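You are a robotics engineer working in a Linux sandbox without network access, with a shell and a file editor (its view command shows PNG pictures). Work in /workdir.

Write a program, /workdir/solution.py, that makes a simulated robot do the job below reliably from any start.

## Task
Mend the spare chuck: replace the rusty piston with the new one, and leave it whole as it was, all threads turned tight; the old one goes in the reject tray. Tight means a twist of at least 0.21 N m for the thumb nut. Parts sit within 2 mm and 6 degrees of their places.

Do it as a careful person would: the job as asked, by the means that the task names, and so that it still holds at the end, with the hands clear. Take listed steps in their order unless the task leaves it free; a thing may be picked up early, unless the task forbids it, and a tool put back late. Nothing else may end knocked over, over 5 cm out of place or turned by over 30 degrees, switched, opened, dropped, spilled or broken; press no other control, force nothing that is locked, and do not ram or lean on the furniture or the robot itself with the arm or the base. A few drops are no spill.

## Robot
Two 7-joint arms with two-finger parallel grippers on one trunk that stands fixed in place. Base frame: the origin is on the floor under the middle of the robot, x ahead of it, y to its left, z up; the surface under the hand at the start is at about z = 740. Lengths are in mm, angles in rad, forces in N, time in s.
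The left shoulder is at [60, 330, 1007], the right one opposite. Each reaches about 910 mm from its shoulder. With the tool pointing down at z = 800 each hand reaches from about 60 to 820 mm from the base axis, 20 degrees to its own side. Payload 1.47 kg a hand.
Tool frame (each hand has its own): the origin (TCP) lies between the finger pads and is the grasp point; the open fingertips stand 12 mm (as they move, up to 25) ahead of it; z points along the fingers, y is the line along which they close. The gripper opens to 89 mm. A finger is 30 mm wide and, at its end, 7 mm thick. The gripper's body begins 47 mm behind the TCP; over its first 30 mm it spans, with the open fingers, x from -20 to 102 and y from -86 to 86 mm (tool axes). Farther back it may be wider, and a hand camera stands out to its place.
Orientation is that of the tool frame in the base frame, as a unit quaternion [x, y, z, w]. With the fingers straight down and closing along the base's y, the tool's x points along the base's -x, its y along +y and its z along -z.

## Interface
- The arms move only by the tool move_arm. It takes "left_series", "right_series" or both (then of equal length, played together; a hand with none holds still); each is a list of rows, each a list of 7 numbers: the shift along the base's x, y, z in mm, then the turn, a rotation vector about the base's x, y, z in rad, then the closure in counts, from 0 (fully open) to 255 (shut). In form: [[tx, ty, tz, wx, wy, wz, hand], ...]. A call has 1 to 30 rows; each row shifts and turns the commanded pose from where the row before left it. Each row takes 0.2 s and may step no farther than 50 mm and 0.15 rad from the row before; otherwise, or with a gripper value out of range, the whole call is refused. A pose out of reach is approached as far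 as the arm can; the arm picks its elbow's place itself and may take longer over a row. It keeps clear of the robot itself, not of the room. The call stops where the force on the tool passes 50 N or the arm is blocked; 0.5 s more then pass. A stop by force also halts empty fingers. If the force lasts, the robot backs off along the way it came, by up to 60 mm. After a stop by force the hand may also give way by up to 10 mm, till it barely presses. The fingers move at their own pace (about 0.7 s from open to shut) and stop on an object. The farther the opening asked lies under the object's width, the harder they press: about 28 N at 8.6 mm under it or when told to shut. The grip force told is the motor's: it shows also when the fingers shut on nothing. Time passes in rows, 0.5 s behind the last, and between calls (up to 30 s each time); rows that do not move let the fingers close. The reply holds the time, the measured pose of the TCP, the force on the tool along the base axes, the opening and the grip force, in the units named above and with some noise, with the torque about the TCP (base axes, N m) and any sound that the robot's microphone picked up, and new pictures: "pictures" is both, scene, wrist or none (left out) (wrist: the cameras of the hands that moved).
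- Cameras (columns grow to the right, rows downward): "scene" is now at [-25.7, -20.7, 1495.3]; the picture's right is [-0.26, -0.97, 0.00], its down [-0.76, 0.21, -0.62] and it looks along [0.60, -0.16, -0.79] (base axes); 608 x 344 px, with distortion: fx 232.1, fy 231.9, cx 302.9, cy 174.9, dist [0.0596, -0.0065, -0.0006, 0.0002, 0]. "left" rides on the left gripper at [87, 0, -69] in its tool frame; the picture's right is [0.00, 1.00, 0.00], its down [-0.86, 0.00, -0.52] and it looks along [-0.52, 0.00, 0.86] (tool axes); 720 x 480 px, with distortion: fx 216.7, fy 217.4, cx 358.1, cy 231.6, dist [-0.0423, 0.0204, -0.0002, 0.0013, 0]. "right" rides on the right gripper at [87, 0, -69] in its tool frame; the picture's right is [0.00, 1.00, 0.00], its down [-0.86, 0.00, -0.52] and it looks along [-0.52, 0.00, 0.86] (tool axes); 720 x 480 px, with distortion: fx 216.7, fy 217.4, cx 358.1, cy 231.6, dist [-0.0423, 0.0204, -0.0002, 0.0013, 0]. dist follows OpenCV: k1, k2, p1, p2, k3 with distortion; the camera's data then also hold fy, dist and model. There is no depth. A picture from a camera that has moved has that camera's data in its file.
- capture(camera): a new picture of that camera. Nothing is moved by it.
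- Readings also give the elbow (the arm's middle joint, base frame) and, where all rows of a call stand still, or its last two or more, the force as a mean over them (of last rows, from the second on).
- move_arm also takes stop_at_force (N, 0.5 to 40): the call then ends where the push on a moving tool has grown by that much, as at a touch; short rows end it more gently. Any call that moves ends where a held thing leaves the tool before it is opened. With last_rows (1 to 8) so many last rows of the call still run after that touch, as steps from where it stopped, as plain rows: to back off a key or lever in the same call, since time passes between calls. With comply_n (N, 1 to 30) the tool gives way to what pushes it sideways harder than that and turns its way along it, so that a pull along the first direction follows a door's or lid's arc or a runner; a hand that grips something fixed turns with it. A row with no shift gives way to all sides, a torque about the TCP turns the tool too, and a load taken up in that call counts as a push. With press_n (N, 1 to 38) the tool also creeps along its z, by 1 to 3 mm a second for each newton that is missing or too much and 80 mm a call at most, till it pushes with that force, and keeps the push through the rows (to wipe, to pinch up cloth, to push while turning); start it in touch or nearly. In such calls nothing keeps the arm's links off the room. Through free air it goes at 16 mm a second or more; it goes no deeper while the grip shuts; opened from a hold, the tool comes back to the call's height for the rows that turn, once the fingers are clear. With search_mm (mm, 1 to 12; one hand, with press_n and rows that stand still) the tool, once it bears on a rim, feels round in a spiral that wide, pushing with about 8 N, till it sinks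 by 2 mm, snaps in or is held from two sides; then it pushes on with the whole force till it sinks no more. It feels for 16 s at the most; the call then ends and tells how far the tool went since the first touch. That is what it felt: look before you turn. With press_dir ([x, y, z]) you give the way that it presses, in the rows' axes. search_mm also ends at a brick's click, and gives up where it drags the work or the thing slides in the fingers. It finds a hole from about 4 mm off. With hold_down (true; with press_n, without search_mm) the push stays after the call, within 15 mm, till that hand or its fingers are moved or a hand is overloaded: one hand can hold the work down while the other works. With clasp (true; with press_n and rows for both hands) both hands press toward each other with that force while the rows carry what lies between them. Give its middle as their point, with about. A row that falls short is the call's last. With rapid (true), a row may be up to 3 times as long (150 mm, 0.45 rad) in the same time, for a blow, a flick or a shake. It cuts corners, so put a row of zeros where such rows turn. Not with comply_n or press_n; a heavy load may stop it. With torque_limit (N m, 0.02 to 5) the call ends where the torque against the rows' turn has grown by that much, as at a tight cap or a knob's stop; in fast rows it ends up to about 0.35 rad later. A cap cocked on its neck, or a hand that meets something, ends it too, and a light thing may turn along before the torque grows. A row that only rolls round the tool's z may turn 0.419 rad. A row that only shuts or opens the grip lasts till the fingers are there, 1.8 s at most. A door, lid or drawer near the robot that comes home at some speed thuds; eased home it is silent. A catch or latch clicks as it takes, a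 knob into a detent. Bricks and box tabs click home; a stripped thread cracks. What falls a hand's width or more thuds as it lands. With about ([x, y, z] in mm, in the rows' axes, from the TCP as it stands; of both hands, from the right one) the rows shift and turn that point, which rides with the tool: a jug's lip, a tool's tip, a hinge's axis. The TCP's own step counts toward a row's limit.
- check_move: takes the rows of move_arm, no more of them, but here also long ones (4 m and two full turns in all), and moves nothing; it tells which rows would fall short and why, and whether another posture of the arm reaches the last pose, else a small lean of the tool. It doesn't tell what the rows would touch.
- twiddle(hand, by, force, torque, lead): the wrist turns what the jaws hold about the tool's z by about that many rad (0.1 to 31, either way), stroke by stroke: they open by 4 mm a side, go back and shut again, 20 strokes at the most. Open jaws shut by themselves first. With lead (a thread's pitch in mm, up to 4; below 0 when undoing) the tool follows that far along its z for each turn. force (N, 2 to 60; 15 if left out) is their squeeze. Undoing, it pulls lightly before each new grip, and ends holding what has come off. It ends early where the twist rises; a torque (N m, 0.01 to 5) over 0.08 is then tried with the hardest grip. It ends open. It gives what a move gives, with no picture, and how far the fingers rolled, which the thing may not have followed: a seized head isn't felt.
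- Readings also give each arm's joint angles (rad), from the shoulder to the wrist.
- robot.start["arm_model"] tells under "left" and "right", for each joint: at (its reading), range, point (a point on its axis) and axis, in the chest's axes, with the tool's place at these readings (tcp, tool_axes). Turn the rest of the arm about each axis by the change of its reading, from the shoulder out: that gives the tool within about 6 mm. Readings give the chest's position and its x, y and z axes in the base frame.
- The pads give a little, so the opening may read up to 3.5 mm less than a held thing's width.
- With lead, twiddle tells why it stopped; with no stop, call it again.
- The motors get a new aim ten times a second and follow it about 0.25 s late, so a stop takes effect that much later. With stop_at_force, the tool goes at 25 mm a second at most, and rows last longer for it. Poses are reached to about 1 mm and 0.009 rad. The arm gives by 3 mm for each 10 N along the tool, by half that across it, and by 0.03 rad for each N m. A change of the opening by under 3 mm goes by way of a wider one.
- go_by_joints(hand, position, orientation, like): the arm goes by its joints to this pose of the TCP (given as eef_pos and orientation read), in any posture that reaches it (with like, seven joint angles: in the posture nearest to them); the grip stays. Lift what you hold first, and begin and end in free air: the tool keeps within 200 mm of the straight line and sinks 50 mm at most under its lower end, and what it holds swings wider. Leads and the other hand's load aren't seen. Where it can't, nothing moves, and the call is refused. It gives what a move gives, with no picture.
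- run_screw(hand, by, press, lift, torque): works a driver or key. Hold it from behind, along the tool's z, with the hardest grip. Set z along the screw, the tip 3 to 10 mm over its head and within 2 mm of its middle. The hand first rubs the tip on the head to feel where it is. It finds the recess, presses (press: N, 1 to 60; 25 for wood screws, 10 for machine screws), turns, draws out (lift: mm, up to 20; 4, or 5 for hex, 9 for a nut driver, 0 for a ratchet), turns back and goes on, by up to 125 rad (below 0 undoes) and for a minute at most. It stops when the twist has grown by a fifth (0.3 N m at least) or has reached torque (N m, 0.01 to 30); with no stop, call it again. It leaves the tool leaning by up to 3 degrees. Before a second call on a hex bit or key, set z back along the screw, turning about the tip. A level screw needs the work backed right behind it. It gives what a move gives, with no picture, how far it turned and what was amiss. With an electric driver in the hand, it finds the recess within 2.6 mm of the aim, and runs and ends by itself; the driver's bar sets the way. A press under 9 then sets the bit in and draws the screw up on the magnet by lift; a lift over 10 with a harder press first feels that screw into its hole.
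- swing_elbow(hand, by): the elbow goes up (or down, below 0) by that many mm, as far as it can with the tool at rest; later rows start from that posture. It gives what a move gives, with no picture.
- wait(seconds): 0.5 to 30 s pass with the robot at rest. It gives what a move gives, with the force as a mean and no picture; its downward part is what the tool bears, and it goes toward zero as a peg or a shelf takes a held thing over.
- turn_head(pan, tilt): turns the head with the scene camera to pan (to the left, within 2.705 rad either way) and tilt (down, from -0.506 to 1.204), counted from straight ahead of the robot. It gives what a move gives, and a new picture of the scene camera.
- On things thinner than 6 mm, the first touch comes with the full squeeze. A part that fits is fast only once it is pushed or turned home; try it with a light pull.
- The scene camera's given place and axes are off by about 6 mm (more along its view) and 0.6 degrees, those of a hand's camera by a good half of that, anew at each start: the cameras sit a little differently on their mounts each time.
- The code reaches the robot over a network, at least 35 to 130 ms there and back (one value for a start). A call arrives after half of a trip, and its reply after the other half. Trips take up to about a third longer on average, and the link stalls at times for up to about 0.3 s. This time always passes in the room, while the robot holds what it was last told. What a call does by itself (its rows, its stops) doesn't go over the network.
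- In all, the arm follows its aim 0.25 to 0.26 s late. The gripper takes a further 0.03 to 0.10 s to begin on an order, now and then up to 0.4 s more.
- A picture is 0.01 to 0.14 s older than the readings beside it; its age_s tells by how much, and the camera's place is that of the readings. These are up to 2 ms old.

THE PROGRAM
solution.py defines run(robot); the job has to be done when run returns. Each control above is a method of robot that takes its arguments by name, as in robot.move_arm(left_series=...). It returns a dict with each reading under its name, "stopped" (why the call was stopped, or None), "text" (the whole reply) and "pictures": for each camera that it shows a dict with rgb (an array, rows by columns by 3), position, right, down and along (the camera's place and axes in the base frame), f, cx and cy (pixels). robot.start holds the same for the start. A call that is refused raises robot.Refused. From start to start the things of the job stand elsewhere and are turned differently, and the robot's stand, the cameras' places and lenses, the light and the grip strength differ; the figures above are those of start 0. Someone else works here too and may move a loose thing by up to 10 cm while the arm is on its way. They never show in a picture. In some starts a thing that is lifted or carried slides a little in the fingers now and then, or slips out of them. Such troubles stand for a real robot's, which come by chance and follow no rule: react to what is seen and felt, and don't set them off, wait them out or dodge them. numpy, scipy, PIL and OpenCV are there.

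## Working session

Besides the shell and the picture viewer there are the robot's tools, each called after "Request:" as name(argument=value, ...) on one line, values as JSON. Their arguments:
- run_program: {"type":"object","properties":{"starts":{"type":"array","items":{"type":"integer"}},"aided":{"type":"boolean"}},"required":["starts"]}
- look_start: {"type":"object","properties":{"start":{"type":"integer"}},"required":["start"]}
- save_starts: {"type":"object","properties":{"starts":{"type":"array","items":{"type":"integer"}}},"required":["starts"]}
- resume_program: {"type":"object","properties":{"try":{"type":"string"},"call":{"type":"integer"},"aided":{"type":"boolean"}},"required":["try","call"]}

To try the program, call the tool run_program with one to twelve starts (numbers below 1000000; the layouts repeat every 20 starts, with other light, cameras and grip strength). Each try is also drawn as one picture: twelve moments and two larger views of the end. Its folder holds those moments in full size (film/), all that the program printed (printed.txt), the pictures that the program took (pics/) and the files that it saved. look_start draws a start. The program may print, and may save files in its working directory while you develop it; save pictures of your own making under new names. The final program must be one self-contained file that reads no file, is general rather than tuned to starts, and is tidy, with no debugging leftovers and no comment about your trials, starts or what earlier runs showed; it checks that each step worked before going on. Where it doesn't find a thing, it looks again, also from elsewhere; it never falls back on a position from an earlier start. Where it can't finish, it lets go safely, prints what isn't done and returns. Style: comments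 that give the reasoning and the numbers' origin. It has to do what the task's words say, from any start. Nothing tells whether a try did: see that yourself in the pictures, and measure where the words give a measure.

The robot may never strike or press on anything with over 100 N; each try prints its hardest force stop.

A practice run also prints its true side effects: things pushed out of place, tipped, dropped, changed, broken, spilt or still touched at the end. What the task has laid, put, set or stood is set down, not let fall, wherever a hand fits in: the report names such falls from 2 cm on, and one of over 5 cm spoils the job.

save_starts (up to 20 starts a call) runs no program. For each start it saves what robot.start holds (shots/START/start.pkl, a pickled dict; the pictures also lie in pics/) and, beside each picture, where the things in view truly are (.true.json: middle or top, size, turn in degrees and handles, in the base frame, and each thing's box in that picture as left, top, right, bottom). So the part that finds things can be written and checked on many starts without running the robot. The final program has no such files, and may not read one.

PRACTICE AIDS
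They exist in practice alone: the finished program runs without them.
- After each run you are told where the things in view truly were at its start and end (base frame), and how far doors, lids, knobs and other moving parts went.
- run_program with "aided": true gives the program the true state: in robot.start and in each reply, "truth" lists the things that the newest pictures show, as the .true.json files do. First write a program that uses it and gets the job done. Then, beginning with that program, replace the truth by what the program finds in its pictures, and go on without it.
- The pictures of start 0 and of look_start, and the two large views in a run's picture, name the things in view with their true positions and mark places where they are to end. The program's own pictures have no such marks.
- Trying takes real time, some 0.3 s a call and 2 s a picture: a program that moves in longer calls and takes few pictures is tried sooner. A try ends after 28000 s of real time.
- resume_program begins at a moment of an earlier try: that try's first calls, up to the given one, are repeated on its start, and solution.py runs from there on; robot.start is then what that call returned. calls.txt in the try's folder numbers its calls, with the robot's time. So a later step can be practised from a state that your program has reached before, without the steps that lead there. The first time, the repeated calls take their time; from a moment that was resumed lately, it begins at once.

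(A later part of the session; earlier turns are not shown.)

```bash
cd /workdir && cat dev/src/40_arm.py dev/src/50_grasp.py
```

```text
# ---------------------------------------------------------------------------
# An arm
# ---------------------------------------------------------------------------

STILL = np.zeros(6)
# The last joint ends at 3.05 rad either way. Planned poses keep farther off, as the elbow's place shifts it.
WRIST_END, WRIST_PLANNED = 2.9, 2.55
# From the arm model: the wrist is 247 mm behind the TCP and 76 mm beside the tool's axis, and
# upper arm and forearm take it 649 mm from the shoulder when quite straight.
WRIST_BEHIND, WRIST_BESIDE, STRETCH = 247, 76, 628


class Arm:
    def __init__(self, robot, side):
        self.robot, self.side, self.reply = robot, side, robot.start
        model = robot.start["arm_model"][side]
        self.shoulder = robot.start["chest position"] + np.dot(model["point"][0], robot.start["chest axes"])
        self.sense = -np.sign(np.dot(model["axis"][6], model["tool_axes"][2]))
        self.outward = np.sign(self.shoulder[1])
        # At this wrist angle the camera is on the robot's side of the hand and looks ahead.
        self.camera_near = -2.45 * self.outward
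        self.asked_opening = FULLY_OPEN
        self.mount = np.eye(4)

    def reading(self, name):
        return self.reply[f"{self.side}_{name}"]

    @property
    def tool(self):
        return pose(self.reading("eef_pos"), Rotation.from_quat(self.reading("orientation")).as_rotvec())

    @property
    def opening(self):
        return self.reading("opening")

    @property
    def wrist(self):
        """The last joint's angle, anticlockwise from above; at 0 the camera is on the side away from the shoulder."""
        return self.sense * self.reading("joint angles")[6]

    def yaw_at_zero_wrist(self, point):
        return np.pi + np.arctan2(point[1] - self.shoulder[1], point[0] - self.shoulder[0])

    def angles(self, tool, near=0):
        """The tool's lean from straight down (a rotation vector) and about the wrist angle that it takes."""
        axis = np.array([tool[1, 2], -tool[0, 2], 0])
        lean = axis * np.arctan2(norm(axis), -tool[2, 2]) / max(norm(axis), 1e-9)
        yaw = yaw_of(pose(turn=-lean) @ tool @ DOWN)
        return lean, near + wrapped(yaw - self.yaw_at_zero_wrist(tool[:3, 3]) - near)

    def pointing_down(self, point, wrist):
        """The tool at this point, or as near it as the arm easily reaches."""
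        offset = point - self.shoulder
        farthest = WRIST_BESIDE + np.sqrt((STRETCH - 20) ** 2 - (offset[2] + WRIST_BEHIND) ** 2)
        offset[:2] *= min(1, farthest / norm(offset[:2]))
        return pose(self.shoulder + offset) @ spin(self.yaw_at_zero_wrist(point) + wrist) @ DOWN

    def awkwardness(self, tool, most_lean):
        """Endless out of reach; least with the tool upright and its camera on the near side, away from the sheet."""
        if -tool[2, 2] < np.cos(most_lean):
            return np.inf
        x, y, z = carried(inv(tool), self.shoulder)
        lean, wrist = self.angles(tool)
        if np.hypot(np.hypot(x, y) - WRIST_BESIDE, z + WRIST_BEHIND) > STRETCH or abs(wrist) > WRIST_PLANNED:
            return np.inf
        return norm(lean) + 0.1 * abs(abs(wrist) - 2.2) + 0.01 * abs(wrist - self.wrist)

    def reaches(self, tool):
        """The rules above hold for a nearly upright tool; about one that leans more, the robot is asked."""
        if tilt_of(tool @ DOWN) < 0.35:
            return True
        poses = self.way(self.tool, tool, 50)[::3] + [tool]
        return "fall short" not in self.robot.check_move(**self.series(self.steps(poses)))["text"]

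    def way(self, start, end, stride):
        """Poses a row apart, from the tool as it is turned now, that keep the wrist from its ends."""
        (lean_0, wrist_0), (lean_1, wrist_1) = self.angles(start, self.wrist), self.angles(end)
        first = np.r_[start[:3, 3], lean_0, self.yaw_at_zero_wrist(start[:3, 3]) + wrist_0]
        last = np.r_[end[:3, 3], lean_1, self.yaw_at_zero_wrist(end[:3, 3]) + wrist_1]
        stations = [first]
        # A row may roll by 0.419 rad if it does nothing else, so long rolls come first; other rows turn 0.15.
        if abs(wrist_1 - wrist_0) > 0.6:
            rows = int(abs(wrist_1 - wrist_0) / 0.4) + 1
            stations += list(np.linspace(first, first + np.r_[STILL, wrist_1 - wrist_0], rows + 1)[1:])
        rest = last - stations[-1]
        rows = int(max(norm(rest[:3]) / stride, (norm(rest[3:6]) + abs(rest[6])) / 0.13)) + 1
        stations += list(np.linspace(stations[-1], last, rows + 1)[1:])
        return [pose(s[:3], s[3:6]) @ spin(s[6]) @ DOWN for s in stations]

    def steps(self, poses):
        return [np.r_[b[:3, 3] - a[:3, 3], turn_between(a, b)] for a, b in zip([self.tool] + poses, poses)]

    def series(self, steps):
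        closure = 255 * (1 - np.clip(self.asked_opening / FULLY_OPEN, 0, 1))
        return {f"{self.side}_series": [np.r_[step, closure].round(5).tolist() for step in steps]}

    def play(self, steps, **limits):
        """Plays the rows; tells whether something stopped them."""
        for first in range(0, len(steps), 30):
            self.reply = self.robot.move_arm(**self.series(steps[first:first + 30]), **limits)
            if self.reply["stopped"]:
                return True
        return False

    def follow(self, poses):
        """Tells whether the tool got to the last pose; falling short isn't reported, so it is measured."""
        stopped = self.play(self.steps(poses))
        miss, = self.steps(poses[-1:])
        return not stopped and norm(miss[:3]) < 10 and norm(miss[3:]) < 0.06

    def settle(self, target):
        """Works off what a move left over, as far as the arm's finest steps (0.7 mm, 0.009 rad) allow."""
        for _ in range(6):
            miss, = self.steps([target])
            if norm(miss[:2]) < 0.4 and abs(miss[2]) < 0.8 and norm(miss[3:]) < 0.007:
                return
            self.play(divided(0.7 * miss, 5, 0.05))

    def set_fingers(self, opening):
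        self.asked_opening = opening
        self.play([STILL])

    def roll_to(self, wrist, rise=0, **limits):
        """Rolls the upright tool to this wrist angle while it rises; tells by how many turns it rolled."""
        before = self.angles(self.tool, self.wrist)[1]
        self.play(divided(np.r_[UP * rise, UP * (wrist - self.wrist)], 1, 0.4), **limits)
        return abs(self.angles(self.tool, self.wrist)[1] - before) / (2 * np.pi)

    def look(self):
        # The picture can be 0.14 s older than the camera's pose, so the arm has to be quite at rest.
        self.play([STILL] * 2, pictures="wrist")
        return Picture(self.reply["pictures"][self.side], self.mount, self.opening)

    def stand_aside(self):
        """Before and beside its own shoulder, the hand is out of the other's way and of the head's view."""
        aside = self.pointing_down(self.shoulder + (240, 150 * self.outward, 0), self.camera_near)
        self.play(rising(max(aside[2, 3] - self.tool[2, 3], 0), 40))
        if not self.follow(self.way(self.tool, aside, 45)):
            raise Setback(f"the {self.side} hand did not get out of the way")


def divided(step, stride, turn_stride=0.1):
    """A shift and turn (six numbers) cut into equal rows of at most these strides."""
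    rows = int(max(norm(step[:3]) / stride, norm(step[3:]) / turn_stride)) + 1
    return [step / rows] * rows


def rising(height, stride):
    return divided(np.array([0, 0, height, 0, 0, 0]), stride)


# ---------------------------------------------------------------------------
# Choosing a grip
# ---------------------------------------------------------------------------

# A part that fell over is set down as upright as the hand can turn it; from the smaller tilts it
# rights itself. A nut on its head needs two goes, the first of which lays it on its rim.
SET_DOWN_TILTS = (0, 0.3, 0.5, 0.8, 1.7)
# Where the part sits on the pads: how far off their middle, and how far in from their ends.
FIRM_HOLDS = list(product((0, 4, -4), (12, 9, 5)))
CORNER_HOLDS = list(product((0, 8, -8, 12, -12), (3, 2)))
# With the tool leaning farther than this, the wrist comes near the table.
MOST_LEAN = 1.1


def turned_about(part, at):
    """The poses that the part can't be told apart in."""
    return [at @ spin(yaw) for yaw in np.arange(0, 2 * np.pi, np.pi / 18 if part.shape.is_round else np.pi)]


def tipped_at(part, place, tilt):
    """A nut on its rim is lower than the fingers are wide, so what lies is let go up to 10 mm over the table."""
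    return [raised(resting(part.shape, at, (0, way, 0)), 10 * (tilt > 1))
            for at in turned_about(part, place) for way in {tilt, -tilt}]


def grips(part, holds, best_lean):
    """Tool poses in the part's frame: near the best lean first, deep before shallow, central before off-centre."""
    def drawback(way):
        lean, (aside, depth) = way
        return 20 * abs(abs(lean) - best_lean) + abs(aside) - depth / 2
    hand, itself = hand_shape(part.loose_opening), Assembly([(part.shape, np.eye(4))])
    for lean, (aside, depth) in sorted(product(np.arange(-31, 32) / 10, holds), key=drawback):
        grip = pose((0, 0, part.grip_height), (0, lean, 0)) @ DOWN @ pose((aside, 0, depth - tip_length(part.width)))
        if gap(hand, grip, itself) > 2:
            yield grip


def handiest(bench, arm, part, poses, grip, most_lean=MOST_LEAN):
    """Of these poses of the part, the one where the arm best holds it by this grip, or None."""
    def drawback(at):
        """The first pose's place is the preferred one, and fingers that met something try another way round."""
        blocked = sum(abs(at[:3, 1] @ across) > 0.9 for across in part.blocked_ways)
        return arm.awkwardness(at @ grip, most_lean) + norm((at - poses[0])[:2, 3]) / 50 + blocked
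    others = bench.others(part)
    for at in sorted(poses, key=drawback):
        if drawback(at) < np.inf and bench.has_room(part.hand, at @ grip, others, 1.5) and arm.reaches(at @ grip):
            return at
    return None


def choose_grip(bench, arms, part, places):
    """An arm, the part's pose turned to suit it, and a grip by which the part gets to one of the places.

    Where there is none, the grip at least serves to stand the part before the chuck, in both arms' reach.
    """
    choices = [(places, part.most_lean)]
    if not bench.is_on_stud(part):
        parking = bench.parking_place(part)
        choices += [(tipped_at(part, parking, tilt), MOST_LEAN) for tilt in SET_DOWN_TILTS]
    starts = turned_about(part, part.pose)
    for holds, (ends, most_lean), arm in product((FIRM_HOLDS, CORNER_HOLDS), choices, arms):
        # The tool best leans as far one way at the start as the other way at the end.
        for grip in grips(part, holds, (tilt_of(starts[0]) + tilt_of(ends[0])) / 2):
            if all(min(arm.awkwardness(at @ grip, most_lean) for at in poses) < np.inf for poses in (starts, ends)):
                start = handiest(bench, arm, part, starts, grip, most_lean)
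                if start is not None and handiest(bench, arm, part, ends, grip, most_lean) is not None:
                    return arm, start, grip
    part.lost = True
    raise Setback(f"no hand can get at the {part.name}")
```

```bash
cd /workdir && cat dev/src/60_mechanic.py dev/src/70_run.py
```

```text
# ---------------------------------------------------------------------------
# The work
# ---------------------------------------------------------------------------

# Heights of the TCP over the table. At NEAR the fingertips pass over the chuck (69 mm) with a finger's
# breadth to spare; from FAR the hand camera sees most of the table.
NEAR, FAR = 112, 240
# Parts are carried just over the tallest loose thing (47 mm), so that one that slips doesn't fall far.
CARRY = 55
# The task asks for 0.21 N m. The torque reading scatters by 0.025, and the pads slip at about 0.4.
TWIST_AIMED, TWIST_ENOUGH = 0.33, 0.27
STROKE_LEAD = THREAD_PITCH * WRIST_END / np.pi

Step = namedtuple("Step", "name do")


class Mechanic:
    """Does the steps with one arm at a time; the other stands aside."""

    def __init__(self, robot):
        self.robot, self.bench = robot, Bench()
        self.arms, self.calibrated = [Arm(robot, "left"), Arm(robot, "right")], None
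        self.head_pans = chain([None], cycle((0, 0.5, -0.5)))
        # The parts that the hand has put where they belong, and whether the whole has been looked over since.
        self.placed, self.inspected = set(), False
        # The part being carried, the grip chosen for it, and its pose in the tool frame as last seen.
        self.held = self.chosen_grip = self.in_hand = None

    @property
    def arm(self):
        return self.arms[0]

    # Moving

    def travel(self, target):
        """Up, across and down, clearing everything by 15 mm: a part may slide about that far and still be held."""
        arm, here = self.arm, self.arm.tool
        load = Assembly([(hand_shape(arm.opening), np.eye(4))] + ([(self.held.shape, self.in_hand)] if self.held else []))
        others = self.bench.others(self.held)
        hang = max(tool[2, 3] - carried(tool, load.rims)[:, 2].min() for tool in (here, target))
        for z in TABLE + CARRY + hang + np.arange(0, 250, 5):
            start, end = (raised(tool, max(z - tool[2, 3], 0)) for tool in (here, target))
            if all(self.bench.has_room(load, tool, others, 15) for tool in arm.way(start, end, 12)):
                break
        else:
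            raise Setback("there is no free way for the hand")
        stride = 20 if self.held else 40
        climb = [raised(here, h) for h in np.arange(0, start[2, 3] - here[2, 3], stride)[1:]] + [start]
        descent = [raised(end, -h) for h in np.arange(0, end[2, 3] - target[2, 3], stride)] + [target]
        arrived = arm.follow(climb + arm.way(start, end, stride) + descent)
        self.check_hold()
        if not arrived:
            raise Setback("the hand did not get where it was sent")

    def square_up(self):
        """The elbow drifts sideways over many moves, till a shoulder joint is at its end; this sets it on top again."""
        arm = self.arm
        if abs(arm.reading("joint angles")[2]) > 0.7:
            # High over the table and 0.5 rad inward from the shoulder, with the third and fifth joints at 0.
            self.travel(arm.pointing_down(arm.shoulder + (420, -230 * arm.outward, 0), np.clip(arm.wrist, -2, 2)))
            arm.reply = self.robot.go_by_joints(hand=arm.side, position=arm.reading("eef_pos"),
                                                orientation=arm.reading("orientation"),
                                                like=[0.5, 0, 0, 1.9, 0, 1.2, arm.reading("joint angles")[6]])

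    def lower(self, target, stride):
        """Goes down till something bears, slowly for the last 5 mm; tells how far over the target that was."""
        before, height = np.inf, self.arm.tool[2, 3] - target[2, 3]
        # A jolt can stop the hand in free air, so a stop far over the target counts only if it comes twice.
        while before - height > 1.5:
            # 5 N is twice the heaviest part's weight, and more than a part that fits rubs on its way in.
            self.arm.play(rising(min(5 - height, 0), stride) + rising(-min(height, 5) - 10, 1.2), stop_at_force=5)
            self.check_hold()
            before, height = height, self.arm.tool[2, 3] - target[2, 3]
            if height < 2:
                break
        return height

    def withdraw(self):
        """Lets go of whatever is between the fingers, rises clear of it, and opens wide for the camera."""
        arm = self.arm
        if arm.reading("grip_force") > 3:
            arm.set_fingers(arm.opening + 14)
        self.held = None
        arm.play(rising(max(TABLE + NEAR - arm.tool[2, 3], 0), 15))
        arm.set_fingers(FULLY_OPEN)

    def check_hold(self):
        """A grip gone slack is given time to close; the pads give by 3.5 mm at most, so more means they are empty."""
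        if self.held and self.arm.reading("grip_force") < 15:
            self.arm.play([STILL] * 4)
            if self.arm.opening < self.held.width - 5 and self.arm.reading("grip_force") < 5:
                part, self.held = self.held, None
                part.pose, part.lost = self.arm.tool @ self.in_hand, True
                raise Setback(f"the {part.name} slipped out of the fingers")

    # Looking

    def look_around(self):
        """Pictures of the table: the first time those at hand, later one by the head with the arms aside."""
        start, pan = self.robot.start, next(self.head_pans)
        if pan is None:
            return [Picture(data, opening=start.get(f"{name}_opening")) for name, data in start["pictures"].items()]
        for arm in self.arms:
            arm.stand_aside()
        return [Picture(self.robot.turn_head(pan=pan, tilt=0.9)["pictures"]["scene"])]

    def view(self, point, height, wrist):
        tool = self.arm.pointing_down(np.r_[point[:2], TABLE + height], wrist)
        while not self.bench.has_room(hand_shape(FULLY_OPEN), tool, self.bench.others(), 15):
            tool = self.arm.pointing_down(tool[:3, 3] + (-10, 0, 5), wrist)
        self.travel(tool)
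        return self.arm.look()

    def overview(self, point):
        """Three pictures from before the point, far enough apart to see past the fingers and the chuck."""
        return [self.view(point + (-70, y * self.arm.outward, 0), FAR, self.arm.camera_near) for y in (130, -130, 0)]

    def circle(self, points):
        """Close pictures from over these points, each from another side."""
        wrists = np.linspace(1, -1, len(points)) * np.copysign(2.2, self.arm.wrist)
        return [self.view(point, NEAR + 8, wrist) for point, wrist in zip(points, wrists)]

    def calibrate_camera(self, overview):
        """Also brings all known poses into line with this arm's own readings."""
        bench = self.bench
        close = self.circle(carried(bench.body.pose, [(50, 0, 0), (-50, 0, 0)] * 2))
        mount, fit = calibrate(bench.chuck(), overview[-1:] + close, bench.body.pose)
        if fit.score < GOOD_FIT:
            raise Setback("the close pictures of the chuck don't agree")
        self.calibrated, self.arm.mount, change = self.arm, mount, fit.pose @ inv(bench.body.pose)
        for thing in bench.known():
            thing.is_at(change @ thing.pose)
        for picture in overview:
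            picture.set_mount(mount)

    def survey(self):
        bench = self.bench
        bench.find_chuck(self.look_around())
        self.arms.sort(key=lambda arm: norm(bench.body.pose[:3, 3] - arm.shoulder))
        self.arms[1].stand_aside()
        self.square_up()
        pictures = self.overview(bench.body.pose[:3, 3])
        bench.find_chuck(pictures)
        self.calibrate_camera(pictures)
        for thing in (bench.tray, bench.new):
            bench.measure(thing, pictures, bench.sightings(thing, pictures))
        bench.map_clutter(pictures)

    def look_at(self, thing):
        seated = thing in self.bench.parts and self.bench.is_seated(thing)
        if seated and thing.shape is PISTON:
            return  # Little of it shows in the bore, which holds it to 1 mm; it is checked by touch alone.
        # In the chuck a part has little play, and a wide reach would only catch its neighbours' edges.
        if not self.bench.measure(thing, [self.arm.look()], [thing.pose], reach=3 if seated else 7):
            raise Setback(f"the {thing.name} is not where it was expected")

    def search(self, thing):
        """Looks from afar for where the thing may be, then closely from three sides for how it lies there."""
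        bench = self.bench
        last = bench.body.pose if thing.pose is None else thing.pose
        for shift in [(0, 0, 0), (-120, 200, 0), (-120, -200, 0)]:
            pictures = self.overview(last[:3, 3] + shift)
            places = bench.sightings(thing, pictures)[:4] + [pose((*last[:2, 3], TABLE))]
            # A thing that fell or was moved is seldom far from where it last was.
            for place in sorted(places, key=lambda at: norm((at - last)[:2, 3]) > 130):
                if bench.recognise(thing, self.circle([place[:3, 3]] * 3), place):
                    bench.map_clutter(pictures)
                    return
        raise Setback(f"the {thing.name} is nowhere to be seen")

    def look_in_hand(self, picture):
        """Notes how far the part has slid down between the pads; tells whether it still shows as it should.

        One picture tells distance poorly, so the part is taken to slide straight down, as its weight draws it.
        """
        self.check_hold()
        part, tool = self.held, self.arm.tool
        fits = [fit_pose(part.shape, [picture], [raised(tool @ self.in_hand, -drop)], (0, 1, 1), (0, 0, 0), 3,
                         self.bench.others(part)) for drop in (0, 2.5, 5, 7.5, 10)]
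        # Edges behind the part can feign a slide, so of fits that are about as good the least slide counts.
        fit = next(fit for fit in fits if fit.score >= 0.7 * max(fits, key=lambda other: other.score).score)
        if fit.score > GOOD_FIT:
            self.in_hand = inv(tool) @ fit.pose
        return fit.score > GOOD_FIT

    # Picking up and putting down

    def pick_up(self, part, places):
        bench = self.bench
        arm, part.pose, grip = choose_grip(bench, self.arms, part, places)
        if arm is not self.arm:
            self.arm.stand_aside()
            self.arms.reverse()
        self.square_up()
        if arm is not self.calibrated:
            self.calibrate_camera(self.overview(bench.body.pose[:3, 3]))
        target = part.pose @ grip
        self.travel(raised(target, max(TABLE + NEAR - target[2, 3], 35)))
        self.look_at(part)
        target = part.pose @ grip
        arm.set_fingers(part.loose_opening)
        arm.follow([raised(target, arm.tool[2, 3] - target[2, 3])])
        if all(arm.play(rising(target[2, 3] - arm.tool[2, 3], 5), stop_at_force=5)
               and arm.tool[2, 3] > target[2, 3] + 3 for _ in range(2)):
            part.lost = True
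            part.blocked_ways.append(target[:3, 1])
            raise Setback(f"the fingers met something over the {part.name}")
        arm.settle(target)
        self.grip(part)
        # It still rests on its support, which fixes its height: now one picture tells how it is held.
        fit = bench.refit(part, [arm.look()], [part.pose], reach=3)
        self.chosen_grip, self.in_hand = grip, inv(arm.tool) @ fit.pose
        self.placed, self.inspected = self.placed - {part}, False
        if bench.is_on_stud(part):
            self.unscrew(part)
        self.held, part.blocked_ways = part, []
        # From the chuck it is drawn off slowly, with a feel for any snag.
        clear = TABLE + part.entry + 3 - (arm.tool @ self.in_hand)[2, 3]
        if bench.is_on_chuck(part) and arm.play(rising(max(clear, 12), 4), stop_at_force=20):
            self.check_hold()
            self.held, part.lost = None, True
            raise Setback(f"the {part.name} sticks")

    def grip(self, part, squeeze=12):
        """The force grows with the mm asked under the part's width; with the pads' give, 12 make the full 28 N."""
        self.arm.set_fingers(part.width - squeeze)
        if abs(self.arm.opening - part.width) > 4:
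            part.lost = True
            raise Setback(f"the fingers did not close on the {part.name}")

    def carry_over(self, places, height, most_lean):
        """Holds the part over the handiest of the places, and gives that place."""
        place = handiest(self.bench, self.arm, self.held, places, self.chosen_grip, most_lean)
        if place is None:
            raise Setback(f"the {self.held.name} needs another grip")
        self.travel(raised(place, TABLE + height - place[2, 3]) @ inv(self.in_hand))
        return place

    def set_down(self, place):
        # A part that has shifted in the fingers in some unknown way may touch down early.
        leeway = 7 if self.look_in_hand(self.arm.look()) else 30
        if self.lower(place @ inv(self.in_hand), 5) > leeway:
            self.bench.bare[norm(MAP - place[:2, 3], axis=2) < 40] = False
            raise Setback(f"something is in the way under the {self.held.name}")

    def let_go(self, part, place):
        part.is_at(place)
        self.withdraw()
        if tilt_of(place) > 0.01:
            part.lost = True
            raise Setback(f"the {part.name} could not be set down quite upright")
        self.look_at(part)

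    def park(self):
        part = self.held
        parking = self.bench.parking_place(part)
        for tilt in SET_DOWN_TILTS:
            places = tipped_at(part, parking, tilt)
            if handiest(self.bench, self.arm, part, places, self.chosen_grip) is not None:
                break
        place = self.carry_over(places, CARRY, MOST_LEAN)
        self.set_down(place)
        self.let_go(part, place)

    def line_up(self, places):
        """Holds the part just over its seat; gives the seat and the tool's pose with the part on it."""
        bench, part = self.bench, self.held
        seat = self.carry_over(places, part.entry + 12, part.most_lean)
        over_seat, picture = self.arm.tool, self.arm.look()
        if not self.look_in_hand(picture):
            # Steel before steel shows few edges, so the part gets a second look over the table.
            self.travel(pose((-120, 0, 0)) @ over_seat)
            if not self.look_in_hand(self.arm.look()):
                raise Setback(f"the {part.name} has shifted in the fingers")
            self.travel(over_seat)
            picture = self.arm.look()
        # The arm's readings are off by up to 1 mm, depending on its posture. Part and chuck are measured
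        # in the same picture, so that this drops out.
        fit = fit_pose(bench.chuck(part), [picture], [bench.body.pose], (1, 1, 0), (0, 0, 0.005), 3,
                       Assembly([(part.shape, self.arm.tool @ self.in_hand)]))
        if fit.score > GOOD_FIT:
            seat = fit.pose @ inv(bench.body.pose) @ seat
        target = seat @ inv(self.in_hand)
        self.arm.settle(raised(target, TABLE + part.entry + 3 - seat[2, 3]))
        return seat, target

    def push_home(self, part, target):
        if self.lower(target, 2) > 3:
            # It bears on a rim, so the arm feels round for the way in.
            self.arm.play([STILL] * 5, press_n=8, search_mm=3, press_dir=[0, 0, -1])
            if self.lower(target, 2) > 3:
                if part is not self.bench.new:
                    # What is under it may have been knocked askew, and is looked at afresh.
                    self.bench.build[self.bench.build.index(part) - 1].lost = True
                raise Setback(f"the {part.name} does not go home")

    # The nuts

    def regrip(self, nut, wrist, over_seat, squeeze=12):
        """Lets go, winds the wrist back and grips again, at the height that the nut has got to."""
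        height = TABLE + nut.seat[2, 3] + over_seat + self.chosen_grip[2, 3]
        self.arm.set_fingers(nut.width + 10)
        self.arm.roll_to(wrist, height - self.arm.tool[2, 3])
        self.grip(nut, squeeze)

    def comes_off(self):
        """Pulls lightly. The arm gives 3 mm for 10 N, so a nut on its thread stops it well within 7 mm."""
        return not self.arm.play(rising(7, 1), stop_at_force=5)

    def unscrew(self, nut):
        """Nearly a whole turn a stroke, the hand rising with the thread; ends holding the nut."""
        over_seat = self.bench.off_seat(nut)[1]
        while over_seat < THREAD_LENGTH - THREAD_PITCH or not self.comes_off():
            if over_seat > 2 * THREAD_LENGTH:
                nut.lost = True
                raise Setback("a thumb nut does not come off")
            self.regrip(nut, -WRIST_END, np.clip(over_seat, 0, THREAD_LENGTH))
            over_seat += self.arm.roll_to(WRIST_END, STROKE_LEAD) * THREAD_PITCH

    def start_thread(self, nut, target):
        """Sets the nut on its stud and gives it half a turn about its own axis, wherever that is in the fingers."""
        arm = self.arm
        self.lower(raised(target, THREAD_LENGTH), 1.2)
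        arm.play(divided(-np.r_[UP * THREAD_PITCH / 2, UP * np.pi], 1, 0.14), torque_limit=0.2,
                 about=(arm.tool[:3, :3] @ self.in_hand[:3, 3]).tolist())
        loose = self.comes_off()
        self.check_hold()
        if loose:
            raise Setback("the thumb nut did not take the thread")

    def screw_down(self, nut, seat):
        arm = self.arm
        self.held, nut.pose, nut.lost = None, seat, True
        over_seat = THREAD_LENGTH - THREAD_PITCH / 2
        arm.set_fingers(nut.width + 10)
        arm.settle(pose(seat[:3, 3] + UP * (over_seat + self.chosen_grip[2, 3])) @ spin(yaw_of(arm.tool @ DOWN)) @ DOWN)
        for _ in range(12):
            # A fast stroke stops 0.35 rad late; a light grip slips then and spares the thread.
            self.regrip(nut, WRIST_END, max(over_seat, 0), squeeze=6)
            over_seat -= arm.roll_to(-WRIST_END, -np.clip(over_seat, 0, STROKE_LEAD), torque_limit=0.12) * THREAD_PITCH
            if (arm.reply["stopped"] or over_seat < 0) and self.tighten(nut, max(over_seat, 0)):
                if over_seat > THREAD_PITCH:
                    raise Setback("the thumb nut binds before it is down")
                return
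        raise Setback("the thumb nut does not get tight")

    def tighten(self, nut, over_seat):
        """Turns on in small steps with the full grip, reading the twist after each; tells whether it was enough.

        The pads get their best purchase every 0.52 rad, which the steps cover three times. The second
        highest reading counts, so that no single stray one decides.
        """
        self.regrip(nut, 1, over_seat)
        twists = [0, 0]
        while sorted(twists)[-2] < TWIST_AIMED and len(twists) < 22:
            self.arm.play(divided(np.r_[0, 0, 0, -0.08 * UP], 1, 0.03))
            twists.append(self.arm.reading("moment")[2])
        return sorted(twists)[-2] >= TWIST_ENOUGH

    # The steps

    def take_off(self, part):
        self.pick_up(part, turned_about(part, self.bench.parking_place(part)))
        self.park()

    def reject(self):
        part, tray = self.bench.rusty, self.bench.tray
        if self.bench.is_in_tray(part):
            self.placed.add(part)  # It fell in; should no hand get at it to set it down properly, it can stay.
        # Anywhere on the tray's floor that leaves 12 mm to its walls; the middle comes first.
        places = [at for x, y in product((0, -35, 35), (0, -15, 15))
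                  for at in turned_about(part, tray.pose @ pose((x, y, TRAY_FLOOR)))]
        self.pick_up(part, places)
        place = self.carry_over(places, CARRY, part.most_lean)
        self.look_at(tray)
        self.set_down(place)
        self.placed.add(part)
        self.let_go(part, place)

    def put_on(self, part):
        bench = self.bench
        places = turned_about(part, bench.body.pose @ part.seat)
        self.pick_up(part, places)
        if part in bench.nuts:
            # The wrist starts wound up far enough for the first half turn.
            seat, target = self.line_up([at for at in places if self.arm.angles(at @ self.chosen_grip)[1] > 0.7])
            self.start_thread(part, target)
            self.screw_down(part, seat)
        else:
            seat, target = self.line_up(places)
            self.push_home(part, target)
        self.placed.add(part)
        self.let_go(part, seat)

    def inspect(self):
        """A last look at the chuck and into the tray."""
        bench = self.bench
        pictures = self.overview((bench.body.pose + bench.tray.pose)[:3, 3] / 2)
        for thing in (bench.cover, *bench.nuts, bench.tray, bench.rusty):
            bench.measure(thing, pictures, [thing.pose], reach=3)
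        self.inspected = True

    def to_do(self):
        """The steps that are left, going by where things are now."""
        bench = self.bench
        if self.calibrated is None:
            return [Step("find the chuck and mend it", self.survey)]
        missing = list(dropwhile(lambda part: part in self.placed and bench.is_seated(part), bench.build))
        steps = [Step(f"take off the {part.name}", partial(self.take_off, part))
                 for part in reversed(missing[1:]) if bench.is_on_chuck(part)]
        if not (bench.rusty in self.placed and bench.is_in_tray(bench.rusty)):
            steps += [Step("put the rusty piston in the reject tray", self.reject)]
        steps += [Step(f"fit the {part.name}", partial(self.put_on, part)) for part in missing]
        return steps if self.inspected else steps + [Step("check the finished work", self.inspect)]

    # When something went wrong

    def recover(self):
        """Frees the hand: what it still holds is set down on the table."""
        if self.held:
            self.park()
        else:
            self.withdraw()

    def give_up(self):
        with suppress(Setback, self.robot.Refused):
            self.recover()
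        if self.held:
            # With no parking place to be had, the part is set on whatever is under it.
            self.arm.play(rising(TABLE - self.arm.tool[2, 3], 5), stop_at_force=5)
        self.withdraw()

    def find_lost_things(self):
        for thing in (self.bench.tray, *self.bench.parts):
            if thing.lost and self.calibrated:
                self.search(thing)



# The job has 12 steps. Righting a part that fell on its head takes about 5 more, with a setback each.
MOST_STEPS, MOST_SETBACKS_IN_A_ROW = 60, 12


def run(robot):
    mechanic, setbacks = Mechanic(robot), 0
    for _ in range(MOST_STEPS):
        try:
            if setbacks:
                mechanic.recover()
            mechanic.find_lost_things()
            steps = mechanic.to_do()
            if not steps:
                print("The chuck is mended and the rusty piston is in the reject tray.")
                return
            steps[0].do()
            setbacks = 0
        except (Setback, robot.Refused) as setback:
            print(f"Setback: {setback}.")
            setbacks += 1
            if setbacks == MOST_SETBACKS_IN_A_ROW:
                break
    mechanic.give_up()
    print("Not done: " + "; ".join(step.name for step in mechanic.to_do()) + ".")
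```

```bash
cd /workdir && cat dev/build.sh dev/dbg.py dev/drop.py dev/salt.py dev/t26.py dev/t27.py dev/lg.sh dev/vf.py dev/ed.py
```

```text
#!/bin/bash
# build.sh [extra dev files appended]
cd /workdir
cat dev/src/*.py > dev/final.py
cat dev/final.py "$@" > solution.py
python3 -m py_compile solution.py && wc -l dev/final.py


# ===== development wrappers =====
import pickle, time, traceback, os
np.set_printoptions(precision=2, suppress=True, linewidth=200)
_LOG = open('log.txt', 'a', buffering=1)
_G = dict(n=0, pic=0, depth=0, t=0, m=None, truth=None)
def log(*a):
    print(f"[{_G['n']:4d} {_G['t']:6.1f}]" + '  ' * _G['depth'], *a, file=_LOG)
def _p(T):
    return f"({T[0,3]:.1f},{T[1,3]:.1f},{T[2,3]:.1f} tilt {np.degrees(tilt_of(T)):.1f} yaw {np.degrees(yaw_of(T)):.1f})"
def _s(v):
    if isinstance(v, np.ndarray): return _p(v) if v.shape == (4, 4) else str(v)
    if isinstance(v, Thing): return v.name
    if isinstance(v, Arm): return v.side
    if isinstance(v, Picture): return f"pic{v.n}"
    if isinstance(v, Fit): return f"fit {v.score:.2f} {_p(v.pose)}"
    if isinstance(v, (list, tuple)): return '[' + ','.join(_s(x) for x in v[:3]) + (f',..{len(v)}' if len(v) > 3 else '') + ']' if len(v) < 9 else f'[{_s(v[0])}..{len(v)}]'
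    if isinstance(v, (float, np.floating)): return f"{v:.3f}"
    return str(v)[:40]
class _Robot:
    def __init__(s, r): s._r = r; s.start = r.start; s.Refused = r.Refused
    def __getattr__(s, name):
        def call(**k):
            _G['n'] += 1
            r = getattr(s._r, name)(**k)
            _G['t'] = r.get('time', _G['t'])
            if r.get('pictures'): _G['truth'] = r.get('truth')
            if name == 'move_arm':
                h = 'left' if 'left_series' in k else 'right'; rows = np.array(k[h + '_series'])
                ex = {a: b for a, b in r.items() if not a.startswith(('left', 'right', 'chest', 'head', 'stopped')) and a not in ('text', 'pictures', 'truth', 'time', 'taken')}
                log('.', h[0], len(rows), rows[:, :6].sum(0), {a: b for a, b in k.items() if 'series' not in a} or '', '->', r[h + '_eef_pos'], 'F', r.get(h + '_mean force', r[h + '_wrist_force']), 'M', r[h + '_moment'], 'op', r[h + '_opening'], r[h + '_grip_force'], 'J7', r[h + '_joint angles'][6], np.round(r[h + '_joint angles'][:3], 1), (r['stopped'] or '')[:150], ex or '')
            else: log('.', name, r['text'][:150].replace('\n', ' '))
            return r
        return call
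def _wrap(owner, name, enter=False):
    f = owner[name] if isinstance(owner, dict) else getattr(owner, name)
    def g(*a, **k):
        args = ' '.join(_s(x) for x in a if not isinstance(x, (Mechanic, Bench, Shape)))
        if enter: log('>', name, args)
        _G['depth'] += 1; t = time.process_time()
        try: r = f(*a, **k)
        finally: _G['depth'] -= 1
        t = time.process_time() - t
        if r is not None or not enter: log('<', name, '' if enter else args, '=', _s(r), f'cpu {t:.1f}' if t > 1.5 else '')
        return r
    if isinstance(owner, dict): owner[name] = g
    else: setattr(owner, name, g)
for _n in ('square_up survey search pick_up carry_over set_down let_go park line_up push_home comes_off unscrew start_thread screw_down tighten take_off reject put_on recover inspect give_up lower travel').split():
    if hasattr(Mechanic, _n): _wrap(Mechanic, _n, True)
for _n in ('sightings', 'recognise', 'parking_place'): _wrap(Bench, _n)
_wrap(Arm, 'roll_to'); _wrap(Arm, 'settle', True)
for _n in ('calibrate', 'choose_grip'): _wrap(globals(), _n)
_pi = Picture.__init__
def _init(s, data, mount=np.eye(4), opening=None):
    _pi(s, data, mount, opening); _G['pic'] += 1; s.n = _G['pic']; s.truth = _G['truth']
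    d = dict(data); d['rgb'] = cv2.imencode('.png', np.asarray(d['rgb']))[1]
    pickle.dump(dict(pic=d, opening=opening, truth=_G['truth'], call=_G['n']), open(f'p{s.n}.pkl', 'wb'))
Picture.__init__ = _init
_fp = fit_pose
_FITS = []
def fit_pose(shape, pictures, guesses, shift, turn, reach=7, behind=None):
    guesses = list(guesses); r = _fp(shape, pictures, guesses, shift, turn, reach, behind)
    nm = lambda sh: [k for k, v in globals().items() if v is sh][0]
    members = [(nm(sh), at) for sh, at in shape.members] if isinstance(shape, Assembly) else [(nm(shape), np.eye(4))]
    _FITS.append(dict(members=members, pics=[(p.n, inv(p.given) @ p.camera) for p in pictures], pose=r.pose, score=r.score, guess=guesses[0]))
    pickle.dump(_FITS, open('fits.pkl', 'wb'))
    if 'quiet' in _G: _G['quiet'].append(f'{len(_FITS)-1}:{r.score:.2f}')
    else: log(f'FIT{len(_FITS)-1}', members[0][0], len(members), _s(pictures), len(guesses), f'score {r.score:.2f}', _p(r.pose), 'moved', (inv(guesses[0]) @ r.pose)[:3, 3], _truth(r.pose, shape) if members[0][0] != 'BODY' else '')
    return r
def _truth(at, shape):
    T = _G['truth'] or []
    T = [t for t in (T if isinstance(T, list) else T['things']) if 'centre' in t]
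    if not T: return ''
    c = carried(at, (0, 0, shape.rims[:, 2].max() / 2)); t = min(T, key=lambda t: norm(t['centre'] - c))
    return f"| {t['name'][:9]} err {(c - t['centre']).round(1)} tilt {t.get('tilt')}"
_li = Mechanic.look_in_hand
def _look(s, p):
    a = s.in_hand; _G['quiet'] = []
    try: r = _li(s, p)
    finally: q = _G.pop('quiet')
    log('IN HAND', s.held.name, q, _p(DOWN @ a), '->', _p(DOWN @ s.in_hand), _truth(s.arm.tool @ s.in_hand, s.held.shape)); return r
Mechanic.look_in_hand = _look
_si = Setback.__init__
def _sb(s, *a): _si(s, *a); log('SETBACK', *a)
Setback.__init__ = _sb
_run = run
def run(robot):
    try: _run(_Robot(robot))
    except Exception:
        log(traceback.format_exc()); print(traceback.format_exc()[-60 if "_Abort" in traceback.format_exc() else -500:])


# ===== forced drops =====
DROPS, NEAR_RATE, FAR_RATE = 5, 0.05, 0.003
_mi = Mechanic.__init__
def _minit(s, robot):
    _G['m'] = s; _G['drops'] = 0; _G['rng'] = np.random.default_rng(int(abs(robot.start['left_eef_pos'][0] * 1e3 + robot.start['right_eef_pos'][1] * 10)) + SALT); _mi(s, robot)
    _G['from'] = _G['rng'].integers(0, 8); _G['carries'] = 0
Mechanic.__init__ = _minit
_pu = Mechanic.pick_up
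def _pick(s, part, places):
    _G['lifted'] = False; _G['carries'] += 1; _pu(s, part, places)
Mechanic.pick_up = _pick
def _move(s, **k):
    call = _Robot.__getattr__(s, 'move_arm'); m = _G['m']
    if m is None or not getattr(m, 'held', None) or _G['drops'] >= DROPS or _G['carries'] <= _G['from'] or set(k) & {'about', 'pictures', 'press_n'}: return call(**k)
    key = m.arm.side + '_series'; rows = np.array(k[key])
    if m.arm.reading('grip_force') < 20 or m.arm.asked_opening > m.held.width: return call(**k)
    at = (m.arm.tool @ m.in_hand)[:3, 3] + np.cumsum(rows[:, :3], 0)
    for i, p in enumerate(at):
        _G['lifted'] |= p[2] > m.held.pose[2, 3] + 22
        q = carried(inv(m.bench.body.pose), p); t = carried(inv(m.bench.tray.pose), p)
        near = BODY.solids[0].beside(q) < 25 and p[2] > TABLE + m.held.entry or abs(TRAY.solids[0].beside(t)) < 25
        if _G['lifted'] and p[2] > TABLE + 20 and _G['rng'].random() < (NEAR_RATE * (1 if norm(rows[i, :2]) < 5 else 3) if near else FAR_RATE):
            _G['drops'] += 1; j = max(i - 1, 0)
            part = np.vstack([rows[:i + 2], [[0] * 6 + [rows[0, 6]]] * 2])[:30]; part[j:, 6] = 255 * (1 - (m.held.width + 7) / FULLY_OPEN)
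            log('FORCED DROP', m.held.name, 'row', i, q); call(**{**k, key: part.tolist()})
            r = dict(call(**{key: [[0] * 6 + [rows[0, 6]]]})); r['stopped'] = 'forced'; return r
    return call(**k)
_Robot.move_arm = _move
class _Abort(Exception): pass
_sb2 = Setback.__init__
def _sb3(s, *a):
    _sb2(s, *a); _G['bad'] = _G.get('bad', 0) + ('nowhere' in a[0]) * 3 + ('no hand' in a[0])
    if _G['bad'] >= 3: raise _Abort(a[0])
Setback.__init__ = _sb3
SALT=1
# offline recognition: t26.py run part pic0 seated,parts ...
import sys; args=sys.argv[1:]; sys.argv=['x']
exec(open('dev/vf.py').read().split("if __name__")[0])
def rebuild(run,fit):
    F=pickle.load(open(run+'/fits.pkl','rb')); f,sh,Ps=getfit(run,fit)
    import re
    l=[l for l in open(run+'/log.txt') if '< calibrate' in l][-1]; m=re.search(r'fit \S+ \((\S+),(\S+),740.0 tilt \S+ yaw (\S+)\)',l)
    b=Bench(); b.body.is_at(pose((float(m[1]),float(m[2]),740))@spin(np.radians(float(m[3]))))
    b.tray.is_at(pose((-25,-250,0))@b.body.pose)
    return b,f,Ps
ims=[]
for a in args:
    run,fit,name,seated=a.split(':'); run='runs/'+run; b,f,Ps=rebuild(run,int(fit))
    get=lambda n: b.nuts[int(n[3])] if n.startswith('nut') else getattr(b,n)
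    for n in filter(None,seated.split(',')): get(n).is_at(b.body.pose@get(n).seat)
    th=get(name); place=pose((*carried(f['guess'],(0,0,MIDDLE))[:2],740))@spin(yaw_of(f['guess']) if name=='cover' else 0); t=time.process_time()
    _f=fit_pose; sc=[]
    def fit_pose(*a,**k):
        r=_f(*a,**k); sc.append(r); return r
    ok=b.recognise(th,Ps,place); fit_pose=_f; at=sc[-1].pose
    T=Ps[-1].truth; T=[t for t in (T if isinstance(T,list) else T['things']) if 'centre' in t and th.name in t['name']]; c=carried(at,(0,0,th.shape.height/2))
    tt=min(T,key=lambda t:norm(t['centre']-c)) if T else dict(centre=0,tilt=None)
    print(a,ok,[round(r.score,2) for r in sc],'err',c-tt['centre'],'tilt',round(np.degrees(tilt_of(at))),tt['tilt'],'seated',ok and b.is_seated(th),f'{time.process_time()-t:.0f}s')
    for P in Ps[::2]:
        im=draw(P,th.shape,at,3,pad=35); k=min(1,380/max(im.shape[:2])); ims.append(cv2.resize(im,None,fx=k,fy=k,interpolation=cv2.INTER_AREA))
if ims: sheet(ims,min(4,len(ims)))
exec(open('/workdir/dev/h.py').read())
class R:
    start=pickle.load(open('shots/4/start.pkl','rb'))
    def check_move(s,**k): return dict(text='')
arms=[Arm(R(),'left'),Arm(R(),'right')]
b=Bench(); b.place_whole_chuck(pose((560,100,740))@spin(np.pi/2)); b.tray.is_at(pose((-25,-250,0))@b.body.pose)
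n=b.nuts[1]; b.bare[0]=False
for xy in [(469,149),(495,100),(560,225)]:
  for tilt in (np.pi,np.pi/2,0.9,0):
    n.is_at(resting(NUT,pose((*xy,740)),(0,tilt,0))); t=time.time()
    try:
        a,s,g=choose_grip(b,arms,n,turned_about(n,b.body.pose@n.seat)); print(xy,round(tilt,2),a.side,'tool lean',round(tilt_of(s@g@DOWN),2),'grip lean',round(tilt_of(g@DOWN),2),carried(inv(g),(0,0,13))-(0,0,tip_length(30)),f'{time.time()-t:.1f}s')
    except Setback as e: print(xy,tilt,e,f'{time.time()-t:.1f}s')
#!/bin/bash
# lg.sh run from to [all] : log between call numbers
f=/workdir/runs/$1/log.txt
awk -v a=$2 -v b=$3 '{n=substr($0,2,4)+0; if(n>=a&&n<=b) print}' $f | if [ -z "$4" ]; then grep -v '\] *\. ' | grep -v 'travel\|settle\|parking_place\|roll_to\|> lower\|> comes_off\|> carry_over'; else cat; fi | sed 's/  */ /g' | cut -c1-${W:-200}
# vf.py run fit... : overlay of fits
exec(open('/workdir/dev/h.py').read())
def lp(run,n,mount=np.eye(4)):
    d=pickle.load(open(f'{run}/p{n}.pkl','rb')); d['pic']['rgb']=cv2.imdecode(d['pic']['rgb'],-1)
    P=Picture(d['pic'],mount,d['opening']); P.rgb=d['pic']['rgb']; P.truth=d['truth']; return P
def getfit(run,i):
    f=pickle.load(open(f'{run}/fits.pkl','rb'))[i]
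    sh=Assembly([(globals()[n],at) for n,at in f['members']]) if len(f['members'])>1 else globals()[f['members'][0][0]]
    return f,sh,[lp(run,n,m) for n,m in f['pics']]
if __name__=='__main__':
    ims=[]
    for a in sys.argv[1:]:
        if '_' in a: run='runs/'+a; continue
        f,sh,Ps=getfit(run,int(a))
        for P in Ps:
            im=draw(P,sh,f['pose'],4,pad=25); k=min(1,500/max(im.shape[:2])); im=cv2.resize(im,None,fx=k,fy=k,interpolation=cv2.INTER_AREA)
            cv2.putText(im,f"{run[5:]} {a} {f['score']:.2f}",(3,14),0,.5,(255,255,0),1); ims.append(im)
        T=P.truth
        if T:
            T=[t for t in (T if isinstance(T,list) else T['things']) if 'centre' in t]
            c=carried(f['pose'],(0,0,sh.rims[:,2].max()/2))
            if T:
                t=min(T,key=lambda t:norm(t['centre']-c)); print(a,c,round(np.degrees(tilt_of(f['pose'])),1),'| truth',t['name'],t['centre'],t['tilt'],t['foot_top_z'])
    sheet(ims,min(4,len(ims)))
def sub(f,a,b):
    import glob
    f=glob.glob(f'/workdir/dev/src/{f}*')[0] if '/' not in f else f
    s=open(f).read(); assert s.count(a)==1,(f,a[:80],s.count(a)); open(f,'w').write(s.replace(a,b))

def between(f,a,b,new):
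    import glob
    f=glob.glob(f'/workdir/dev/src/{f}*')[0]; s=open(f).read(); i=s.index(a); j=s.index(b,i); open(f,'w').write(s[:i]+new+s[j:])
```

```bash
cd /workdir && grep -n "SETBACK\|FORCED" runs/018_start22/log.txt | cut -c1-160; grep -c . runs/018_start22/log.txt; for r in runs/01[0-8]_start*; do awk -v r=$r '/FORCED/{f=1} /slipped out/{ if(!f) print r, $0; f=0}' $r/log.txt 2>/dev/null; done | sed 's/  */ /g' | cut -c1-120
```

```text
135:[  66  148.0]         SETBACK the thumb nut slipped out of the fingers
360:[ 185  375.8]         SETBACK the cover slipped out of the fingers
523:[ 265  647.4]   SETBACK the cover is nowhere to be seen
543
runs/012_start1 [ 110 216.4] SETBACK the thumb nut slipped out of the fingers
runs/012_start1 [ 210 376.8] SETBACK the new piston slipped out of the fingers
runs/012_start5 [ 151 282.3] SETBACK the spring pack slipped out of the fingers
runs/012_start5 [ 276 497.3] SETBACK the cover slipped out of the fingers
runs/012_start5 [ 352 614.0] SETBACK the thumb nut slipped out of the fingers
runs/012_start5 [ 403 660.0] SETBACK the thumb nut slipped out of the fingers
runs/014_start1 [ 125 248.9] SETBACK the cover slipped out of the fingers
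runs/014_start10 [ 76 134.2] SETBACK the thumb nut slipped out of the fingers
runs/014_start10 [ 103 176.8] SETBACK the thumb nut slipped out of the fingers
runs/014_start10 [ 131 219.8] SETBACK the thumb nut slipped out of the fingers
runs/017_start10 [ 411 715.2] SETBACK the thumb nut slipped out of the fingers
runs/017_start19 [ 135 282.8] SETBACK the cover slipped out of the fingers
runs/018_start21 [ 136 276.8] SETBACK the cover slipped out of the fingers
runs/018_start21 [ 403 705.0] SETBACK the cover slipped out of the fingers
runs/018_start22 [ 66 148.0] SETBACK the thumb nut slipped out of the fingers
runs/018_start22 [ 185 375.8] SETBACK the cover slipped out of the fingers
runs/018_start26 [ 328 582.9] SETBACK the new piston slipped out of the fingers
runs/018_start26 [ 418 720.4] SETBACK the cover slipped out of the fingers
runs/018_start29 [ 320 598.6] SETBACK the rusty piston slipped out of the fingers
runs/018_start31 [ 197 373.5] SETBACK the rusty piston slipped out of the fingers
```

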